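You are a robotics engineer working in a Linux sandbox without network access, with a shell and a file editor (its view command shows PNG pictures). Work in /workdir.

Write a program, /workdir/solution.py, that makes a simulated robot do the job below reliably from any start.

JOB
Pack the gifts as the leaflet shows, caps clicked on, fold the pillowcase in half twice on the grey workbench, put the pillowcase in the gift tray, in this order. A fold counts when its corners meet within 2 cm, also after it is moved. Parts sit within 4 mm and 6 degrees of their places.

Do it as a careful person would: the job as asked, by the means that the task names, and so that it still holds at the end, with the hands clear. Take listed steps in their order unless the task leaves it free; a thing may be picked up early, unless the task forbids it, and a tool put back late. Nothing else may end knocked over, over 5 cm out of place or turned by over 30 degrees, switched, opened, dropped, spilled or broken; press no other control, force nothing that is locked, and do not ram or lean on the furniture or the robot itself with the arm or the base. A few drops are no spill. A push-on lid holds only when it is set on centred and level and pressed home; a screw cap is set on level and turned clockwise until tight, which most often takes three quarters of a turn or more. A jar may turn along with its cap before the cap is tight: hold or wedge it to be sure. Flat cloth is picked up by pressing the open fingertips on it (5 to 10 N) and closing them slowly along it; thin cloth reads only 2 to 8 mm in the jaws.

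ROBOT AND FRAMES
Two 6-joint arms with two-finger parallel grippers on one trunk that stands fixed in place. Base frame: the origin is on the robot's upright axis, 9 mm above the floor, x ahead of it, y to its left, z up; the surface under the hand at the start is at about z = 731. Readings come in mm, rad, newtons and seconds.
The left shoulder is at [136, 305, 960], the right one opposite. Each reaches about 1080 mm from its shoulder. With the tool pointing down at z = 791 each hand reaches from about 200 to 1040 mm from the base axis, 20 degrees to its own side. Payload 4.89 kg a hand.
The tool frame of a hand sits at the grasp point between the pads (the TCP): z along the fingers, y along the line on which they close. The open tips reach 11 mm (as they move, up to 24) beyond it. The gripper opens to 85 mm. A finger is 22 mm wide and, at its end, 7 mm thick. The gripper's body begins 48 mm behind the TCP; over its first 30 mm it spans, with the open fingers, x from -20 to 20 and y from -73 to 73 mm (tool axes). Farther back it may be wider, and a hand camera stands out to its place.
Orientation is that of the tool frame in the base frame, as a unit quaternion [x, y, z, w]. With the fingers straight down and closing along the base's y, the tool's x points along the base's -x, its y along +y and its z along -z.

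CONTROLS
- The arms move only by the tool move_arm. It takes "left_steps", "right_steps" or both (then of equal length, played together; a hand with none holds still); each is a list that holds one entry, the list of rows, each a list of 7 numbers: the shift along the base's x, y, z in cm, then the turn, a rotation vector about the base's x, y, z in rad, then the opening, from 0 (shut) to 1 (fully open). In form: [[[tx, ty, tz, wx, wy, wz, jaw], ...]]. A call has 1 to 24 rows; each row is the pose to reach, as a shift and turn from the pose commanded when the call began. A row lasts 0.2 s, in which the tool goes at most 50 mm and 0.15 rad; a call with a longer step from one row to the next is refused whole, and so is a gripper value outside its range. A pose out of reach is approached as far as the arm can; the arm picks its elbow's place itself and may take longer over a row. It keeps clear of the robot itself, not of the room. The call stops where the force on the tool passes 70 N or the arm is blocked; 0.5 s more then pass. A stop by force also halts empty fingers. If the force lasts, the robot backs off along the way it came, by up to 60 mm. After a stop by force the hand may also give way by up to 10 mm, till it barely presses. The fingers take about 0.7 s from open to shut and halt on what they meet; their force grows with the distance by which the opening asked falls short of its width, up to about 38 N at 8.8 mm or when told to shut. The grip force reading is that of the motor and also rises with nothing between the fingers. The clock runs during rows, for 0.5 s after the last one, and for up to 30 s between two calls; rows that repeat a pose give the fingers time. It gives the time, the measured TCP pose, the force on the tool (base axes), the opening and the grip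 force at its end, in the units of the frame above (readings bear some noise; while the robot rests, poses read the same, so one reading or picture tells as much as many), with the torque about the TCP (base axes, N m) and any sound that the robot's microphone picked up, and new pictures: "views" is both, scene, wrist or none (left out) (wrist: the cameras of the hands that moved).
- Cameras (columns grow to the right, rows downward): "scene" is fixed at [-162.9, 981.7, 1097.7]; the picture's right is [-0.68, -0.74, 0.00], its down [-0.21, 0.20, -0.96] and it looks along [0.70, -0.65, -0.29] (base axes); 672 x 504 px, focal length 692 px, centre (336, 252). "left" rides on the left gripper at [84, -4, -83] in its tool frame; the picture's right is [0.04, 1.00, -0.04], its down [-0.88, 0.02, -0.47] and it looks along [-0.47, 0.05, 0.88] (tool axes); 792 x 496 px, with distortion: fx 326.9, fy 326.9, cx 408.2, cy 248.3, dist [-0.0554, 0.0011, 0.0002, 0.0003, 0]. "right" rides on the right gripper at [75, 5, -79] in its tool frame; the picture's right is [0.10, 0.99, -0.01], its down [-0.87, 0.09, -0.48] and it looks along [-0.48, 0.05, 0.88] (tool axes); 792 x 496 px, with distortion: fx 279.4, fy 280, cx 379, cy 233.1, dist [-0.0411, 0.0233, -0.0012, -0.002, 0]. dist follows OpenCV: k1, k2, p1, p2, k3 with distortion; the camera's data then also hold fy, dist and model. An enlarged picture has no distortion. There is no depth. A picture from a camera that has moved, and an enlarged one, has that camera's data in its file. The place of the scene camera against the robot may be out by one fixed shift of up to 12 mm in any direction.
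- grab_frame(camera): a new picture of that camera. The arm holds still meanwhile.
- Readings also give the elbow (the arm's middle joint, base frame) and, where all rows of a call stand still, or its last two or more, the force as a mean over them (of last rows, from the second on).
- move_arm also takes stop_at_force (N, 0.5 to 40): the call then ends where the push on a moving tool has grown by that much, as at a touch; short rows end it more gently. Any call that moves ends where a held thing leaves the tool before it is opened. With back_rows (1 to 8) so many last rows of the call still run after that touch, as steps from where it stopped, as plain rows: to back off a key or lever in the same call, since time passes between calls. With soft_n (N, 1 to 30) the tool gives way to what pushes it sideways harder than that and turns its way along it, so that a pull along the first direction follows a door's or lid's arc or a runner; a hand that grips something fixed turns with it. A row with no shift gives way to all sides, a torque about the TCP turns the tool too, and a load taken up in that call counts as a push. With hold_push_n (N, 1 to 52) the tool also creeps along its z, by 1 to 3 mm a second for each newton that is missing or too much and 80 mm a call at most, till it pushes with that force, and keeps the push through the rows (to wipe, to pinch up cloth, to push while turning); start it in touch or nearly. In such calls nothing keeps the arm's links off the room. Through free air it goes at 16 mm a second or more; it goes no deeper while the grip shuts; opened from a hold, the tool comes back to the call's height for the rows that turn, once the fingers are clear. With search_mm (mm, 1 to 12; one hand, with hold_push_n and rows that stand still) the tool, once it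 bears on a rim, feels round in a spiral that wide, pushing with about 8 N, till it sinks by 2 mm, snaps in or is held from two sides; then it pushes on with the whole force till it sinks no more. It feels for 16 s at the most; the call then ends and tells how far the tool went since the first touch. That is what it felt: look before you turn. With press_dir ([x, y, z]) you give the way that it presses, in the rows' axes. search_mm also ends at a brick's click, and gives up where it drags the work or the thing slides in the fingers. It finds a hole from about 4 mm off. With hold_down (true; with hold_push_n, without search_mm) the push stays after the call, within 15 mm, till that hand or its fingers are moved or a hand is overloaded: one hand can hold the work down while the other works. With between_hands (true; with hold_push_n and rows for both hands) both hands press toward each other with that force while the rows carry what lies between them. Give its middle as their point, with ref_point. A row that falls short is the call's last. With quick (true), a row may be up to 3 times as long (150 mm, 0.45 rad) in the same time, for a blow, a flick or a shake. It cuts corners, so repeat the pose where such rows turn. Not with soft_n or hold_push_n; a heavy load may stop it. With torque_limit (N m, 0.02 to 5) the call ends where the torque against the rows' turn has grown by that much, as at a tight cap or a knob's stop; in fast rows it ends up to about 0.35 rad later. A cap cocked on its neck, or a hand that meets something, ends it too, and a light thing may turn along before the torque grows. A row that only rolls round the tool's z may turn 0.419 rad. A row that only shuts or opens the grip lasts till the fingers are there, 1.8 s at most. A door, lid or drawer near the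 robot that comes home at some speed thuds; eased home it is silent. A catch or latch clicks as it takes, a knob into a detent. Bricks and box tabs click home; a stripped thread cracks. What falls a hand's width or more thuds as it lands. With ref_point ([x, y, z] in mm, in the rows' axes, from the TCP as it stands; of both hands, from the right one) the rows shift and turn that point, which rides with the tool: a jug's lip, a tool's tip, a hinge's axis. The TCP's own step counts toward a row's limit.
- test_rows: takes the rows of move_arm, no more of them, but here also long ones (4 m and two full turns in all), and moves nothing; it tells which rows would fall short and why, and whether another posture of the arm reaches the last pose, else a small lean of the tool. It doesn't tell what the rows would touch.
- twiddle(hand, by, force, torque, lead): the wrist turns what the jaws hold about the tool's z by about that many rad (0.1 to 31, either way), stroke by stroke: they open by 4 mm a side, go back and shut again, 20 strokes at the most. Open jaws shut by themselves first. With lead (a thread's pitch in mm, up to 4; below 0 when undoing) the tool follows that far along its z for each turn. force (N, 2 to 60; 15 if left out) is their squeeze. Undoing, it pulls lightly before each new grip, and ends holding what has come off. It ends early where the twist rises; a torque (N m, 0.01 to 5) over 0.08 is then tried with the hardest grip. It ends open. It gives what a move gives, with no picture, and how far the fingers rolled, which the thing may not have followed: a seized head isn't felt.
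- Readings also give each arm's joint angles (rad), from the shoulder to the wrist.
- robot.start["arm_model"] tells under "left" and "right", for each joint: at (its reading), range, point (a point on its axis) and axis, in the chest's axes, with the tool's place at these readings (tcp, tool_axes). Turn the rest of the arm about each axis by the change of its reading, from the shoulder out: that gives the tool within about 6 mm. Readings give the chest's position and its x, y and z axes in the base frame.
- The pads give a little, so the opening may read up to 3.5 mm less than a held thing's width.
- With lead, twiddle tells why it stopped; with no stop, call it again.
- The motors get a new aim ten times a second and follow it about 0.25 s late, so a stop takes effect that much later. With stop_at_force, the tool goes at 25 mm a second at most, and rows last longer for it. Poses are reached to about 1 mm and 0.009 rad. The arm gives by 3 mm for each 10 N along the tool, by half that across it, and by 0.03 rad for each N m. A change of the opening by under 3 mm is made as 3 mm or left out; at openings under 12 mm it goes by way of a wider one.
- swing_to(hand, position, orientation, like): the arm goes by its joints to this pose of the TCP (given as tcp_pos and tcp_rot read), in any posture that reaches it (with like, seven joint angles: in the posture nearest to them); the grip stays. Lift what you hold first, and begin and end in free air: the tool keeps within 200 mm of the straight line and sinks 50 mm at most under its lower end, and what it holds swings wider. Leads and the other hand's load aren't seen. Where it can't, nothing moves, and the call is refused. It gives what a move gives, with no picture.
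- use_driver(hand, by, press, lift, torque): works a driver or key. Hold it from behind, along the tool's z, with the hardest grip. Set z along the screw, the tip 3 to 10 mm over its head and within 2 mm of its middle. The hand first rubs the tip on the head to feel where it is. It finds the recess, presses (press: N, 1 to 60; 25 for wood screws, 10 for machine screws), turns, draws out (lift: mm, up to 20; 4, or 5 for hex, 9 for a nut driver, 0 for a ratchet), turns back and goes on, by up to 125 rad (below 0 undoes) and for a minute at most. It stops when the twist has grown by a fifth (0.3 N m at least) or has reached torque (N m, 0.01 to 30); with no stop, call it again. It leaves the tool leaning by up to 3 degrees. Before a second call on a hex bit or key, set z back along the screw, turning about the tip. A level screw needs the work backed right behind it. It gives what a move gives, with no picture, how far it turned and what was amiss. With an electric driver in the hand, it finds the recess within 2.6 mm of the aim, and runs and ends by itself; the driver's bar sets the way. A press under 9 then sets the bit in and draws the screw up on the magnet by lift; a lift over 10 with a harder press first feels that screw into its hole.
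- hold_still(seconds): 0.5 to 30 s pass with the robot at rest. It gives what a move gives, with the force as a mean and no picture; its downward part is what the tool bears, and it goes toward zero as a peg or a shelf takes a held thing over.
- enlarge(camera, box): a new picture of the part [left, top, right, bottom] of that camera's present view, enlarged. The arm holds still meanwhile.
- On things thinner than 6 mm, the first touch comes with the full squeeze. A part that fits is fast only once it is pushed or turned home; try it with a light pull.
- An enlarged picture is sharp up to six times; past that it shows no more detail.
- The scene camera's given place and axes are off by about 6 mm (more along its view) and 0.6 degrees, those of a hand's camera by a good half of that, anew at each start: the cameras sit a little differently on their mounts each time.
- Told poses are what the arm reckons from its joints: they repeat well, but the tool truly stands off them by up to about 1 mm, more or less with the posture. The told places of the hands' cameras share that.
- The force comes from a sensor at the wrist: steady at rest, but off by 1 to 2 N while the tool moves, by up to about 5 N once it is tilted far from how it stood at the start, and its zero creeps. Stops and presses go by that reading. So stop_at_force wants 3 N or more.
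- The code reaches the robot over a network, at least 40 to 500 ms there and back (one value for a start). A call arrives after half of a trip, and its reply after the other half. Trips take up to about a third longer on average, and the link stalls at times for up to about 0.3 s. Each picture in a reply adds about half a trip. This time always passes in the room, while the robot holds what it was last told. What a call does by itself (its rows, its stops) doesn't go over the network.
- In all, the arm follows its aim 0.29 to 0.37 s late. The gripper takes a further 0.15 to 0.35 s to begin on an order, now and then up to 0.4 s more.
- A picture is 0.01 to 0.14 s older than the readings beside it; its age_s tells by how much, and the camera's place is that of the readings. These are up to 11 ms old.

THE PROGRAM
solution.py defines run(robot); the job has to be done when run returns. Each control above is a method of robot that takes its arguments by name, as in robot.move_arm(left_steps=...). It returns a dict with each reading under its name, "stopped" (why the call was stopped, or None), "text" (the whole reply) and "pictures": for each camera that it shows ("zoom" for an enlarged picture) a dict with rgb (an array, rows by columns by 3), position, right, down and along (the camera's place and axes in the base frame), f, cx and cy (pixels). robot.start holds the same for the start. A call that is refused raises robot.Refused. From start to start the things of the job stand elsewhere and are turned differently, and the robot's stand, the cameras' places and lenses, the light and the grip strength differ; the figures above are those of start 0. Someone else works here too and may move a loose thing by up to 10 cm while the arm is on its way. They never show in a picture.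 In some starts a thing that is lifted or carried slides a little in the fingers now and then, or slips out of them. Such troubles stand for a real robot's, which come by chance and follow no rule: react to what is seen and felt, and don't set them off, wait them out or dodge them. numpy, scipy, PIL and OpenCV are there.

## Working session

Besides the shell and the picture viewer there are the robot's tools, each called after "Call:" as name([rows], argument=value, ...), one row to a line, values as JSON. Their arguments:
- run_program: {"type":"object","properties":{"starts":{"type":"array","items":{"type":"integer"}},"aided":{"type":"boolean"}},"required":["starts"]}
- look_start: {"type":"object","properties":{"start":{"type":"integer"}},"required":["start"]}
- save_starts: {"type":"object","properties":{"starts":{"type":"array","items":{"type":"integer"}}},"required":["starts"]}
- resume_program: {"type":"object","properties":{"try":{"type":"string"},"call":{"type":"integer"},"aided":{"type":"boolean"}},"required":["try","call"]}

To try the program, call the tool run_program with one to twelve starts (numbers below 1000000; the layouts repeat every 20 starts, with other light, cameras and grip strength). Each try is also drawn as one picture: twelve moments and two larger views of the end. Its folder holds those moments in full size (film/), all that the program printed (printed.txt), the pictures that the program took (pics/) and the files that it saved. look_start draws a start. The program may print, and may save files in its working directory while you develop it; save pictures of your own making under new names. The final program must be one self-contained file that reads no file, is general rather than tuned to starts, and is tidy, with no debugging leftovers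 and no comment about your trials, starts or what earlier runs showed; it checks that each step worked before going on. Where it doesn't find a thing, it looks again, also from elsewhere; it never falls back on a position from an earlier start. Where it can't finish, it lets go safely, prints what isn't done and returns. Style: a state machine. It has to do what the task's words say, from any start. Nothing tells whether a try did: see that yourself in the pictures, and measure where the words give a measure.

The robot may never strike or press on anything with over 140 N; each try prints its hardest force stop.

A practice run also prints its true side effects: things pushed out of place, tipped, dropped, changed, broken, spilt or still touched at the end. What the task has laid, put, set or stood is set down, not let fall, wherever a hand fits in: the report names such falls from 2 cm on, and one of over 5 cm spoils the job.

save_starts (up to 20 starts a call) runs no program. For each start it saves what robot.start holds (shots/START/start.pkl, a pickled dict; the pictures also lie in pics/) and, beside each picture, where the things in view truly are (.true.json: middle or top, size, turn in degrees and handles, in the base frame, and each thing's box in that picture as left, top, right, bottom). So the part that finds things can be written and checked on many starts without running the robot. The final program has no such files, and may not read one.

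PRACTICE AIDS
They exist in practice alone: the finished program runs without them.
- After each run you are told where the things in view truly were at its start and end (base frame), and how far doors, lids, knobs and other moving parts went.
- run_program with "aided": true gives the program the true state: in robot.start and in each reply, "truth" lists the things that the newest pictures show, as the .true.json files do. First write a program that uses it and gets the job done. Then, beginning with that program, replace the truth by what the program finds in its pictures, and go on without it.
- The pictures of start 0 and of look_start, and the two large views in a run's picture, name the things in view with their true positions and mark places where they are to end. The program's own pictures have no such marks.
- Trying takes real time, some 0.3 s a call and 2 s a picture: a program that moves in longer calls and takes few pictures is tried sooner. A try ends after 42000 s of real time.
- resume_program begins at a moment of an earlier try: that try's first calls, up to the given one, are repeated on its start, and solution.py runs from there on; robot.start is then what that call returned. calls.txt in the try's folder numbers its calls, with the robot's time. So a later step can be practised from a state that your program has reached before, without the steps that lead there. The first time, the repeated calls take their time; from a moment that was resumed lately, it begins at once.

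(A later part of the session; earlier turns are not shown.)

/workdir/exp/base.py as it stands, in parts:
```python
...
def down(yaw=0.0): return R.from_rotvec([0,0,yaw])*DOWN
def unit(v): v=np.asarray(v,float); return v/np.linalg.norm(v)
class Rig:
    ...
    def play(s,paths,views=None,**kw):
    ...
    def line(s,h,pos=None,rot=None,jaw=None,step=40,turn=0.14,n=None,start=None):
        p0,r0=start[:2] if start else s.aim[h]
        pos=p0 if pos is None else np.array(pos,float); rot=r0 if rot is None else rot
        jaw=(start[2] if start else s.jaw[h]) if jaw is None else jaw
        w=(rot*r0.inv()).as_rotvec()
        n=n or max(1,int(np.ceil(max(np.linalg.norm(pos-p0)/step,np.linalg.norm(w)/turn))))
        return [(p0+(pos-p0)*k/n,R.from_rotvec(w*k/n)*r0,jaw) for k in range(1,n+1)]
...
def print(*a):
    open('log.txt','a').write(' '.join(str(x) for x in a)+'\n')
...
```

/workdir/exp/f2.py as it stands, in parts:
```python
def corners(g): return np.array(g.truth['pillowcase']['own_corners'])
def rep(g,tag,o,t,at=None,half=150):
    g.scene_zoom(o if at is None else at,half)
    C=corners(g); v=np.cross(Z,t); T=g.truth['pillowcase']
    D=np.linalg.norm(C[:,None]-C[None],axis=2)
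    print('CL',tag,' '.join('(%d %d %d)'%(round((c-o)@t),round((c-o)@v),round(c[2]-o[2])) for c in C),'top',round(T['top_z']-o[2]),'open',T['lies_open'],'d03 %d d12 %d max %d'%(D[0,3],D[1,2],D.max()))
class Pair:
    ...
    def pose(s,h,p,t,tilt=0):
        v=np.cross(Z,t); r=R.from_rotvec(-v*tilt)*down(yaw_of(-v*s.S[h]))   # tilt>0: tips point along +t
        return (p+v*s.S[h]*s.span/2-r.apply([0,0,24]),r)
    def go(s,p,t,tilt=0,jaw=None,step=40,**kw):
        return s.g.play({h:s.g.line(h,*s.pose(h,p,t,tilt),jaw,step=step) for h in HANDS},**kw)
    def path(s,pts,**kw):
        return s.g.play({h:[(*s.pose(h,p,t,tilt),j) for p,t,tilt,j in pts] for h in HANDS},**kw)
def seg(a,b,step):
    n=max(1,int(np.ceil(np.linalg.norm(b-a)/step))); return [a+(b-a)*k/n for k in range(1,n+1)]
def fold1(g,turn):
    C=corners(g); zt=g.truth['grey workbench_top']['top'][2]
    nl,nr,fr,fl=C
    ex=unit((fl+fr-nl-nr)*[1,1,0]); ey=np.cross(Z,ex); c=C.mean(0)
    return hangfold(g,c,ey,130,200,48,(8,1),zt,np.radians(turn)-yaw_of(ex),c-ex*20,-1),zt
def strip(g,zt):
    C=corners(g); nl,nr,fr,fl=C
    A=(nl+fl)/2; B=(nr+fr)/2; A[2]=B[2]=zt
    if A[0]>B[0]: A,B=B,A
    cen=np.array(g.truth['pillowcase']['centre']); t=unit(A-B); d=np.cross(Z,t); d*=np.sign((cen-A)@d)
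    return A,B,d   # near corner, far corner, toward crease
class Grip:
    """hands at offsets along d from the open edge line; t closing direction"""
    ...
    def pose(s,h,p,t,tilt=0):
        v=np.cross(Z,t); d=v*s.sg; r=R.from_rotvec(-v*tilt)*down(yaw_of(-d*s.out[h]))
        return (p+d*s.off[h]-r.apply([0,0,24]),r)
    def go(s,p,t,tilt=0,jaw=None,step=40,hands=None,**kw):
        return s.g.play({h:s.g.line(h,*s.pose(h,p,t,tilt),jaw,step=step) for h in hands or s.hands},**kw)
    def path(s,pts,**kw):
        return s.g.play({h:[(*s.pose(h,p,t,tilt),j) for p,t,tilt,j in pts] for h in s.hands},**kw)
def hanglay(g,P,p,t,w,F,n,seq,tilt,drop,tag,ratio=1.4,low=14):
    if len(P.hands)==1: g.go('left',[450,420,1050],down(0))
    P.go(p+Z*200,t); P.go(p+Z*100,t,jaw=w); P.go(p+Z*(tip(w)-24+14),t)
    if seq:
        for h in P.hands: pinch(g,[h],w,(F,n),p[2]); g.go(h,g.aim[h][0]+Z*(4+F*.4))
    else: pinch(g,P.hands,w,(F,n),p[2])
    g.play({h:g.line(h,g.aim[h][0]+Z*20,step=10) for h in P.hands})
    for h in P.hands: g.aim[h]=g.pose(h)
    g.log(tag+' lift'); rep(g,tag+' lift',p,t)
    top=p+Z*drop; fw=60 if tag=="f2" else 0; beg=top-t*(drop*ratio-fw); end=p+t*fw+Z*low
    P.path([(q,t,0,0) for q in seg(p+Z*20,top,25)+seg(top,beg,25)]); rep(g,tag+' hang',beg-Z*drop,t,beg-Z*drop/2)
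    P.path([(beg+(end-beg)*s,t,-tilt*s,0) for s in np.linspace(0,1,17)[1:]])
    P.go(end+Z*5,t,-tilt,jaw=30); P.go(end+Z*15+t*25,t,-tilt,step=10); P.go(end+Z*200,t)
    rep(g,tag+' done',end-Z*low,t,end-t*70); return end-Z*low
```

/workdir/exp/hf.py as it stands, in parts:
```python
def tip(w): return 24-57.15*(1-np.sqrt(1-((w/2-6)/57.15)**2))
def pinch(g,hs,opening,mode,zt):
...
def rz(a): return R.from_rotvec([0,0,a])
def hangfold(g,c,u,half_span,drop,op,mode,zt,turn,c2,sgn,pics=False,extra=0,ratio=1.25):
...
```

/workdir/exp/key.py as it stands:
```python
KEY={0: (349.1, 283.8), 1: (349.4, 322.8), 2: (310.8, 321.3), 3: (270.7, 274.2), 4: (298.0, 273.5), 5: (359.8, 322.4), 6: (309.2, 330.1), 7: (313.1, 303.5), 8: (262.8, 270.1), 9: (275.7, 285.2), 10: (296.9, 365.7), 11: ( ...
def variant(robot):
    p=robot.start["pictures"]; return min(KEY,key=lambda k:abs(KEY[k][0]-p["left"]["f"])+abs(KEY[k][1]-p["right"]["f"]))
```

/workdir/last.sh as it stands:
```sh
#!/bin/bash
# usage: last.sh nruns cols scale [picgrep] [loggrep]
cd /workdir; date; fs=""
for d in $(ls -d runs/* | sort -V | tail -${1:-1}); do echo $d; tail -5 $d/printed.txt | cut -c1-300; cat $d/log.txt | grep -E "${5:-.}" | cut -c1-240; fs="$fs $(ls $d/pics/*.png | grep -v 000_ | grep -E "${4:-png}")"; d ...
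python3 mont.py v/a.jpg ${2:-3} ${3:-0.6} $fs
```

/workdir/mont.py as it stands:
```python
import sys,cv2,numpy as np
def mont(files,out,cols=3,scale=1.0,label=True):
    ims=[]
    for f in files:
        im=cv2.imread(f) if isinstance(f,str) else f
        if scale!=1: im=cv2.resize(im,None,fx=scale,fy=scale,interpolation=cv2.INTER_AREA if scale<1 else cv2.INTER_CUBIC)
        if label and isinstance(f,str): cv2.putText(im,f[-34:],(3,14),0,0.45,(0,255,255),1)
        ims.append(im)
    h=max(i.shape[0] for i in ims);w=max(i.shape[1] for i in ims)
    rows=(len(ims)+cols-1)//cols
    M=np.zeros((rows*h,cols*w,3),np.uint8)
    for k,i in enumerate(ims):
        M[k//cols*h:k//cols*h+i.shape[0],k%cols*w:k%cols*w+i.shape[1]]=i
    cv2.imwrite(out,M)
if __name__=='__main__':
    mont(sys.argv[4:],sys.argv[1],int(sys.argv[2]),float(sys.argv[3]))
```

```bash
cd /workdir && ./last.sh 12 7 0.36 zoom "VAR|CL |STOP"
```

```text
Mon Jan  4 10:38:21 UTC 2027
runs/016_start1008
VAR 0 ((85, 20, 3, (15, 180), 0, 0.5), (70, 15, (15, 180), -5))
CL f2 lift (-117 -13 0) (117 -16 1) (123 -14 4) (-109 -17 3) top 48 open 0.39 d03 9 d12 6 max 239
CL f2 hang (35 -80 0) (44 -64 0) (19 -10 32) (-14 -19 45) top 184 open 0.12 d03 90 d12 66 max 90
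CL f2 done (-151 -68 2) (-154 -56 0) (-114 -8 0) (-110 -14 5) top 29 open 0.31 d03 67 d12 62 max 70
CL ca lift (-105 -72 3) (-109 -61 0) (-54 -6 2) (-57 -15 7) top 47 open 0.21 d03 74 d12 77 max 83
CL ca hang (-16 -64 49) (-5 -57 40) (22 -8 103) (-19 -19 96) top 179 open 0.12 d03 65 d12 84 max 86
CL ca done (-117 -75 5) (-125 -71 0) (-50 -16 0) (-77 -25 17) top 36 open 0.28 d03 65 d12 93 max 93
runs/016_start1028
VAR 1 ((85, 20, 3, (15, 180), 0, 0.0), (70, 15, (95,), -5))
CL f2 lift (-119 -4 0) (110 -1 1) (116 1 3) (-109 -9 2) top 35 open 0.4 d03 11 d12 6 max 235
CL f2 hang (16 -68 0) (64 -75 0) (23 -2 31) (0 -18 40) top 180 open 0.12 d03 66 d12 89 max 94
CL f2 done (-173 -123 0) (-125 -89 0) (-114 -7 0) (-109 -17 2) top 32 open 0.31 d03 123 d12 82 max 129
CL ca lift (-119 -87 2) (-119 -84 0) (-67 -10 0) (-64 -27 3) top 50 open 0.25 d03 81 d12 90 max 93
CL ca hang (-6 -76 25) (15 -78 20) (-10 -21 66) (-21 -28 87) top 184 open 0.13 d03 80 d12 77 max 91
CL ca done (-112 -75 4) (-95 -84 0) (-56 -7 0) (-51 -20 5) top 50 open 0.25 d03 81 d12 85 max 87
runs/016_start1048
VAR 2 ((70, 20, 3, (15, 180), 0, 0.5), (70, 15, (95,), 15))
CL f2 lift (-130 -6 0) (116 -7 1) (121 -3 3) (-118 -8 2) top 41 open 0.42 d03 12 d12 7 max 250
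CL f2 hang (-3 -20 0) (1 -11 27) (5 -1 32) (-13 -7 32) top 178 open 0.09 d03 35 d12 12 max 37
CL f2 done (-150 -19 0) (-114 -9 1) (-105 2 0) (-117 -7 4) top 29 open 0.29 d03 34 d12 13 max 48
CL ca lift (-93 -37 0) (-64 -18 2) (-62 -2 0) (-65 -26 6) top 45 open 0.2 d03 29 d12 16 max 45
CL ca hang (-5 -24 60) (-3 -16 86) (4 -15 65) (-19 -20 97) top 178 open 0.11 d03 39 d12 22 max 39
CL ca done (-68 -18 0) (-43 -11 2) (-56 -8 0) (-39 -14 6) top 47 open 0.22 d03 30 d12 14 max 30
runs/016_start1068
VAR 3 ((70, 20, 6, (15, 180), 1, 0.5), (50, 15, (95,), -8))
CL f2 lift (-128 -8 0) (113 -3 1) (115 0 3) (-117 -10 2) top 51 open 0.41 d03 11 d12 4 max 243
CL f2 hang (16 -17 14) (13 -2 31) (15 3 32) (-2 -17 27) top 175 open 0.08 d03 22 d12 5 max 26
CL f2 done (-135 -11 1) (-108 0 2) (-105 5 0) (-121 -11 6) top 27 open 0.28 d03 14 d12 6 max 34
CL ca lift (-128 -14 2) (-106 0 2) (-103 6 0) (-112 -21 7) top 53 open 0.22 d03 18 d12 6 max 31
CL ca hang (3 -6 28) (32 -10 40) (44 -8 29) (-11 -25 42) top 180 open 0.09 d03 27 d12 16 max 59
CL ca done (-121 1 0) (-99 17 2) (-96 16 0) (-111 -20 7) top 32 open 0.26 d03 24 d12 3 max 39
runs/016_start1088
VAR 4 ((85, 10, 6, (15, 180), 0, 0.5), (85, 20, (60,), -5))
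CL f2 lift (-115 2 0) (113 -9 1) (114 -5 3) (-103 -1 2) top 49 open 0.39 d03 12 d12 5 max 229
CL f2 hang (3 -1 28) (16 -18 28) (16 -15 35) (-1 -1 45) top 182 open 0.09 d03 17 d12 7 max 29
CL f2 done (-119 -3 0) (-117 -21 0) (-101 -16 0) (-102 -3 4) top 25 open 0.27 d03 17 d12 17 max 23
CL ca lift (-71 3 0) (-70 -14 0) (-53 -13 0) (-56 1 3) top 58 open 0.18 d03 15 d12 16 max 23
CL ca hang (-4 6 77) (-1 -9 72) (1 -9 82) (-25 -7 90) top 197 open 0.09 d03 28 d12 10 max 30
CL ca done (-52 21 0) (-57 3 0) (-37 5 0) (-51 5 4) top 37 open 0.21 d03 15 d12 19 max 21
runs/016_start1108
VAR 5 ((85, 10, 3, (15, 180), 1, 0.5), (85, 20, (15, 180), 10))
CL f2 lift (-112 -12 0) (105 -20 0) (116 -16 4) (-104 -15 3) top 62 open 0.36 d03 9 d12 12 max 228
CL f2 hang (8 -37 15) (25 -49 19) (24 -14 34) (-11 -18 45) top 187 open 0.11 d03 40 d12 38 max 54
CL f2 done (-132 -37 2) (-123 -50 0) (-105 -14 0) (-108 -19 5) top 36 open 0.27 d03 30 d12 40 max 40
CL ca lift (-74 -34 0) (-69 -51 0) (-38 -16 0) (-46 -18 4) top 48 open 0.17 d03 32 d12 46 max 46
CL ca hang (-18 -35 78) (-14 -47 78) (-2 -18 102) (-22 -24 110) top 182 open 0.11 d03 34 d12 39 max 40
CL ca done (-69 -29 2) (-69 -39 0) (-38 -17 0) (-35 -17 2) top 47 open 0.22 d03 36 d12 38 max 41
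runs/016_start1128
VAR 6 ((60, 25, 3, (15, 180), 0, 0.5), (50, 10, (15, 180), -8))
CL f2 lift (-136 -14 0) (130 -6 1) (135 -3 3) (-123 -15 2) top 34 open 0.46 d03 12 d12 6 max 271
CL f2 hang (17 -67 0) (80 -99 1) (33 -5 20) (-3 -19 27) top 174 open 0.14 d03 58 d12 107 max 118
CL f2 done (-185 -99 18) (-110 -100 0) (-124 -3 0) (-126 -19 2) top 39 open 0.32 d03 101 d12 98 max 115
CL ca lift (-159 -92 13) (-86 -99 0) (-86 3 0) (-91 -18 3) top 35 open 0.27 d03 100 d12 102 max 120
CL ca hang (11 -100 0) (39 -113 0) (1 4 62) (-23 -21 62) top 166 open 0.11 d03 105 d12 137 max 137
CL ca done (-163 -109 0) (-106 -121 1) (-85 4 0) (-90 -24 2) top 38 open 0.29 d03 111 d12 126 max 137
runs/016_start1148
           ~~~~~~~~^^^^^^^^^^^^^^^^^^^^^^^^^^^^^^^^^^^^^^^^^^^^^^^^^^^^^^^^^^^^^^^^^^^^^^^^^^^
  File "solution.py", line 48, in play
    s.log('STOP'); raise RuntimeError(r['stopped'][:100])
                   ^^^^^^^^^^^^^^^^^^^^^^^^^^^^^^^^^^^^^^
RuntimeError: stopped in row 3 (left hand): the held thing left the tool; the commanded pose is now the measured o
VAR 7 ((70, 30, 3, (15, 180), 0, 0.8), (85, 20, (95,), -5))
CL f2 lift (-123 1 0) (116 -5 0) (122 -3 3) (-117 -2 2) top 30 open 0.43 d03 7 d12 7 max 245
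[17] STOP t=47.6 real=246 l:[551.7, 224.6, 819.2] F[0.0, 0.4, -0.2] o0.4 g6.3 r:[609.6, 70.1, 817.9] F[-0.4, 0.0, -0.2] o0.0 g16.2 stopped in row 3 (left hand): the held thing left the tool; the commanded pose is now the  
runs/016_start1168
VAR 8 ((85, 15, 3, (15, 190), 0, 0.8), (85, 20, (95,), -25))
CL f2 lift (-119 -10 0) (118 -11 1) (122 -10 4) (-108 -15 3) top 48 open 0.4 d03 12 d12 4 max 240
CL f2 hang (35 -66 0) (47 -64 0) (25 -11 33) (-5 -22 43) top 183 open 0.14 d03 73 d12 65 max 79
CL f2 done (-155 -41 0) (-151 -56 0) (-113 -12 0) (-105 -11 6) top 35 open 0.3 d03 57 d12 58 max 64
CL ca lift (-106 -44 0) (-103 -58 0) (-67 -15 0) (-68 -23 5) top 60 open 0.23 d03 43 d12 55 max 55
CL ca hang (0 -40 41) (3 -54 39) (-11 -17 70) (-15 -17 89) top 194 open 0.12 d03 55 d12 50 max 64
CL ca done (-111 -43 0) (-107 -58 0) (-74 -14 0) (-68 -19 4) top 49 open 0.27 d03 49 d12 54 max 54
runs/016_start1188
VAR 9 ((85, 15, 1, (15, 150), 0, 0.5), (70, 8, (95,), -5))
CL f2 lift (-115 4 0) (110 0 1) (112 4 3) (-103 4 2) top 47 open 0.4 d03 11 d12 4 max 227
CL f2 hang (15 4 30) (16 -8 29) (18 -5 35) (-5 6 46) top 182 open 0.08 d03 25 d12 6 max 30
CL f2 done (-117 10 0) (-110 -5 0) (-97 -2 0) (-103 8 5) top 41 open 0.27 d03 15 d12 13 max 23
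CL ca lift (-89 6 1) (-86 -6 0) (-77 -3 0) (-73 6 5) top 59 open 0.21 d03 16 d12 9 max 18
CL ca hang (-18 -7 49) (-16 -18 52) (-13 -12 54) (-19 -10 66) top 191 open 0.1 d03 17 d12 7 max 17
CL ca done (-87 9 0) (-85 -6 1) (-81 -1 0) (-72 7 4) top 36 open 0.24 d03 14 d12 6 max 17
runs/016_start1208
VAR 10 ((85, 15, 3, (60,), 0, 0.5), (70, 15, (60,), -5))
CL f2 lift (-115 6 0) (106 6 1) (110 9 3) (-108 3 2) top 43 open 0.42 d03 8 d12 6 max 225
CL f2 hang (33 8 0) (252 2 10) (33 -32 27) (13 -14 36) top 179 open 0.22 d03 46 d12 222 max 240
CL f2 done (-148 -6 0) (71 17 10) (-88 -8 2) (-81 -8 5) top 33 open 0.26 d03 66 d12 160 max 220
CL ca lift (-182 -8 0) (37 21 10) (-102 -17 2) (-97 0 11) top 45 open 0.25 d03 86 d12 144 max 221
CL ca hang (13 -11 0) (238 19 8) (27 -34 25) (15 -11 41) top 177 open 0.22 d03 41 d12 218 max 227
CL ca done (-178 -9 0) (42 19 10) (-117 -22 10) (-101 9 0) top 43 open 0.25 d03 79 d12 163 max 222
runs/016_start1228
VAR 11 ((85, 15, 3, (100,), 0, 0.5), (70, 15, (100,), -5))
CL f2 lift (-125 -6 0) (118 -8 1) (122 -8 3) (-113 -12 2) top 45 open 0.4 d03 13 d12 3 max 246
CL f2 hang (-39 -37 18) (-1 -34 17) (4 -33 16) (-42 -39 35) top 182 open 0.1 d03 17 d12 5 max 50
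CL f2 done (-116 2 0) (-116 -20 1) (-109 -18 0) (-103 -4 3) top 33 open 0.24 d03 14 d12 7 max 21
CL ca lift (-90 0 0) (-95 -20 1) (-90 -18 0) (-76 -10 4) top 54 open 0.21 d03 17 d12 5 max 21
CL ca hang (-11 -37 32) (-26 -45 33) (-20 -45 30) (-19 -44 53) top 190 open 0.1 d03 23 d12 7 max 23
CL ca done (-98 -6 0) (-107 -21 2) (-107 -26 0) (-87 -15 5) top 46 open 0.22 d03 15 d12 4 max 23
```

View /workdir/v/a.jpg

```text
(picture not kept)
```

```bash
cd /workdir && python3 mont.py v/a.jpg 3 0.9 runs/016_start1088/pics/{021,023}_zoom.png runs/016_start1068/pics/{025,028}_zoom.png runs/016_start1188/pics/{024,030}_zoom.png; grep -h -E "pinch|f2 lift t" runs/016_start{1008,1068,1088,1188,1228}/log.txt | cut -c1-200
```

```text
[3] pinch t=11.6 real=45 l:[603.6, 263.4, 774.9] F[-1.1, -0.7, 8.0] o2.9 g11.9 r:[611.3, 4.1, 774.9] F[-0.5, 1.2, 8.1] o2.6 g7.5  
[14] pinch t=39.9 real=155 l:[554.4, 225.5, 775.3] F[0.3, -1.7, 18.1] o3.8 g29.6 r:[611.8, 72.1, 775.8] F[-0.2, 0.9, 18.8] o11.2 g29.3  
[15] f2 lift t=41.1 real=165 l:[553.3, 226.2, 786.5] F[-0.1, -0.3, 0.0] o3.5 g29.6 r:[610.6, 71.5, 784.9] F[-0.8, 0.8, -0.5] o10.9 g28.8  
[27] pinch t=62.5 real=300 l:[518.9, 211.5, 777.6] F[2.1, -0.3, 14.6] o7.0 g21.5 r:[576.1, 59.2, 775.7] F[0.9, 2.0, 13.8] o4.5 g29.5  
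[3] pinch t=11.5 real=53 l:[603.6, 263.5, 775.4] F[-0.2, -2.0, 9.4] o2.9 g10.0 r:[611.7, 3.9, 775.1] F[0.2, 1.3, 7.8] o2.6 g16.5  
[14] pinch t=40.0 real=160 l:[551.0, 225.3, 777.8] F[-0.1, 0.0, 1.4] o70.7 g0.1 r:[610.3, 71.8, 776.0] F[-3.2, -1.0, 18.5] o3.8 g15.5  
[16] pinch t=50.5 real=256 l:[553.6, 225.1, 775.9] F[3.5, 0.5, 14.9] o7.7 g21.8 r:[609.4, 70.5, 779.0] F[-0.3, 0.5, 0.4] o3.8 g15.0  
[18] f2 lift t=52.7 real=277 l:[550.9, 225.3, 799.4] F[-0.5, -0.1, -0.1] o3.8 g5.6 r:[609.9, 70.5, 798.4] F[0.2, 0.3, -0.1] o3.8 g15.3  
[31] pinch t=75.8 real=391 l:[449.8, 420.0, 1050.4] F[-0.2, 0.1, 0.2] o30.1 g0.0 r:[519.0, 122.8, 776.8] F[-3.4, 0.0, 15.3] o3.8 g42.7  
[3] pinch t=11.6 real=84 l:[603.5, 263.3, 775.4] F[2.3, -0.4, 7.0] o3.2 g3.8 r:[611.8, 3.5, 775.0] F[-0.6, -0.8, 8.2] o3.2 g5.0  
[14] pinch t=39.1 real=209 l:[552.6, 224.7, 775.9] F[0.9, -1.8, 6.0] o3.7 g36.5 r:[611.1, 71.1, 776.3] F[1.9, 2.7, 10.0] o8.1 g36.2  
[15] f2 lift t=40.4 real=222 l:[553.1, 224.6, 792.6] F[0.7, -2.3, -0.3] o3.7 g36.6 r:[609.1, 70.8, 790.6] F[-0.7, 2.9, -0.7] o5.3 g26.1  
[28] pinch t=67.8 real=376 l:[449.4, 419.4, 1049.5] F[-0.1, 0.3, 0.6] o30.4 g0.1 r:[545.8, 94.6, 775.0] F[-0.5, 1.1, 20.7] o16.1 g31.4  
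[3] pinch t=11.7 real=51 l:[603.6, 263.4, 775.5] F[-0.9, 0.0, 6.3] o2.8 g5.2 r:[611.5, 3.6, 775.1] F[-1.2, -0.1, 8.5] o4.0 g3.6  
[14] pinch t=40.3 real=163 l:[564.8, 196.7, 775.6] F[-0.5, -0.2, 16.4] o9.6 g18.4 r:[611.9, 71.4, 775.7] F[-0.8, -0.3, 15.7] o10.4 g17.8  
[15] f2 lift t=42.2 real=179 l:[563.1, 197.2, 789.5] F[0.3, -1.0, -0.9] o8.8 g16.6 r:[610.8, 70.7, 787.8] F[-0.1, 1.0, -0.2] o4.4 g20.2  
[28] pinch t=66.2 real=310 l:[449.8, 419.8, 1049.6] F[0.0, 0.0, -0.9] o30.4 g0.0 r:[523.5, 123.3, 776.4] F[-1.1, -0.9, 8.2] o6.8 g10.9  
[3] pinch t=11.7 real=68 l:[603.4, 263.1, 775.0] F[1.3, -0.5, 8.3] o2.7 g10.5 r:[611.3, 4.1, 774.8] F[-1.7, 0.4, 9.2] o2.3 g12.7  
[15] pinch t=48.4 real=201 l:[449.1, 420.1, 1046.9] F[0.1, -0.3, 0.0] o23.6 g0.1 r:[581.6, 150.7, 775.4] F[-0.5, -0.4, 14.4] o4.6 g10.2  
[16] f2 lift t=49.6 real=209 l:[449.5, 420.2, 1046.7] F[0.1, -0.3, -0.3] o23.6 g0.1 r:[580.1, 149.6, 787.3] F[0.0, 0.7, 0.1] o4.2 g9.3  
[29] pinch t=72.4 real=330 l:[449.2, 420.1, 1046.9] F[-0.2, 0.1, -0.4] o23.6 g0.0 r:[519.0, 126.7, 776.1] F[2.2, 1.9, 15.4] o9.5 g35.2  
```

View /workdir/v/a.jpg

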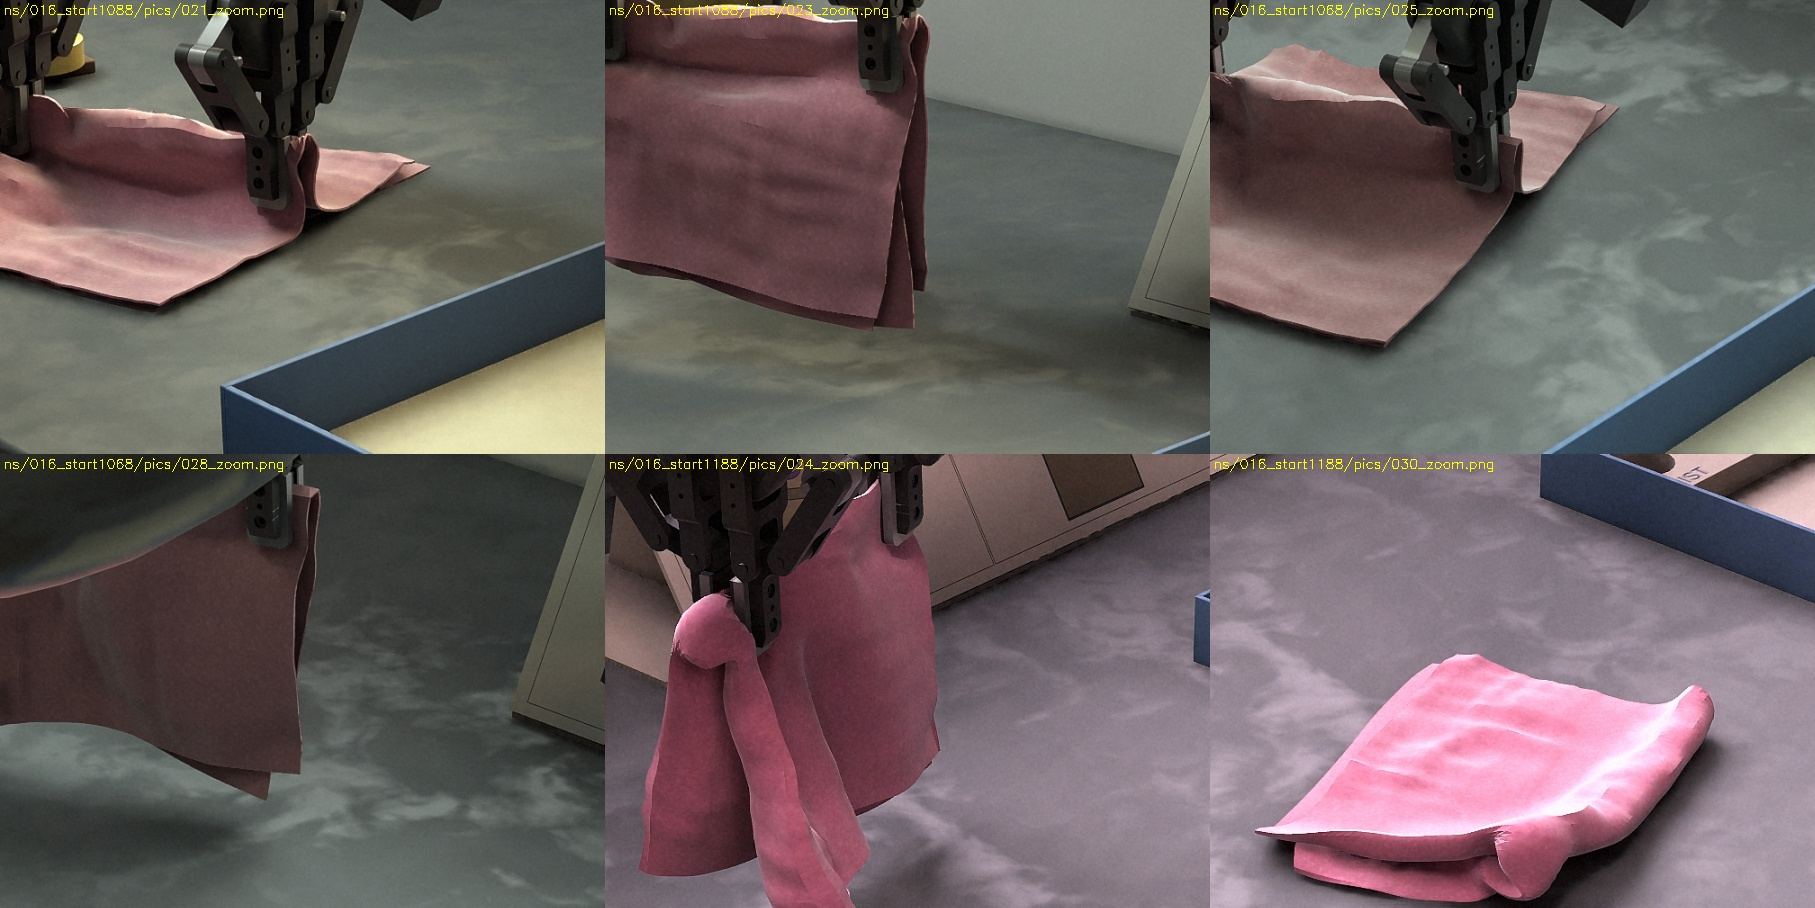

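```bash
cd /workdir && python3 - <<'E'
s=open('exp/f2.py').read()
i=s.index('def hanglay')
s=s[:i]+'''def jaws(g,hs): return [g.last[h+'_opening'] for h in hs]
def hanglay(g,P,p,t,w,F,n,seq,tilt,drop,tag,ratio=1.4,low=14,fw=0,redo=True,hang=True):
    if len(P.hands)==1: g.go('left',[450,420,1050],down(0))
    P.go(p+Z*200,t); P.go(p+Z*100,t,jaw=w); P.go(p+Z*(tip(w)-24+14),t)
    if seq:
        for h in P.hands: pinch(g,[h],w,(F,n),p[2]); g.go(h,g.aim[h][0]+Z*(4+F*.4))
    else: pinch(g,P.hands,w,(F,n),p[2])
    J=[jaws(g,P.hands)]
    g.play({h:g.line(h,g.aim[h][0]+Z*(4+F*.4),step=10) for h in P.hands}); J.append(jaws(g,P.hands))
    for h in P.hands: g.aim[h]=g.pose(h)
    for _ in range(3*redo):
        bad=[h for h in P.hands if g.last[h+'_opening']>6]
        if not bad: break
        g.play({h:[(*g.aim[h],16),(*g.aim[h],0)] for h in bad}); J.append(jaws(g,P.hands))
    top=p+Z*drop; beg=top-t*(drop*ratio-fw); end=p+t*fw+Z*low
    P.path([(q,t,0,0) for q in seg(p+Z*10,top,25)+seg(top,beg,25)]); J.append(jaws(g,P.hands))
    print('CL',tag,'jaws',J)
    if hang: rep(g,tag+' hang',beg-Z*drop,t,beg-Z*drop/2)
    P.path([(beg+(end-beg)*s,t,-tilt*s,0) for s in np.linspace(0,1,17)[1:]])
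    P.go(end+Z*5,t,-tilt,jaw=30); P.go(end+Z*15+t*25,t,-tilt,step=10); P.go(end+Z*200,t)
    rep(g,tag+' done',end-Z*low,t,end-t*50-Z*10); return end-Z*low
'''
s=s.replace("def fold1(g,turn):","def fold1(g,turn,skew=0):").replace("return hangfold(g,c,ey,130","return hangfold(g,c,rz(np.radians(skew)).apply(ey),130")
open('exp/f2.py','w').write(s)
E
cat > exp/c11.py <<'E'
def run(robot):
    g=Rig(robot); k=variant(robot)
    V=[(1,(60,10,3,(25,160),0,.5),(70,8,(95,),-5)),
       (-1,(60,10,3,(25,160),1,.5),(70,8,(25,160),-5)),
       (1,(70,10,3,(25,160),0,.5),(70,8,(70,),-5)),
       (-1,(70,10,3,(25,160),1,.5),(60,8,(25,160),-5)),
       (1,(65,10,3,(35,185),0,.5),(85,8,(95,),-20)),
       (-1,(65,10,3,(35,185),1,.5),(85,8,(25,160),-20)),
       (2,(65,6,3,(15,148),0,.5),(70,4,(95,),-5)),
       (-2,(65,6,3,(15,148),1,.5),(70,4,(25,160),-5)),
       (1,(75,6,6,(25,160),0,.5),(70,8,(95,),10)),
       (-1,(75,6,6,(25,160),1,.5),(70,8,(25,160),10)),
       (1,(70,10,3,(90,),0,.5),(70,8,(90,),-5)),
       (-1,(70,10,3,(110,),0,.5),(70,8,(110,),-5))][k]
    print('VAR',k,V)
    o,zt=fold1(g,-70,V[0])
    A,B,d=strip(g,zt); t=unit(A-B); p=(A+B)/2
    C=corners(g); print('CL f1 top-bottom',[(round((C[i]-C[j])@t),round((C[i]-C[j])@d)) for i,j in((3,0),(2,1))])
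    w,F,n,offs,seq,tilt=V[1]
    end=hanglay(g,Grip(g,t,d,offs),p-t*3,t,w,F,n,seq,tilt,150,'f2',fw=60)
    w,F,offs,inset=V[2]
    C=corners(g).mean(0); spine=end+t*((C-end)@t+142)
    hanglay(g,Grip(g,t,d,offs),spine-t*(inset+w/2),t,w,F,3,0,0.,140,'ca',ratio=1.3,redo=False,hang=False)
E
cat exp/base.py exp/key.py exp/hf.py exp/f2.py exp/c11.py > solution.py
```

```text
(no output)
```

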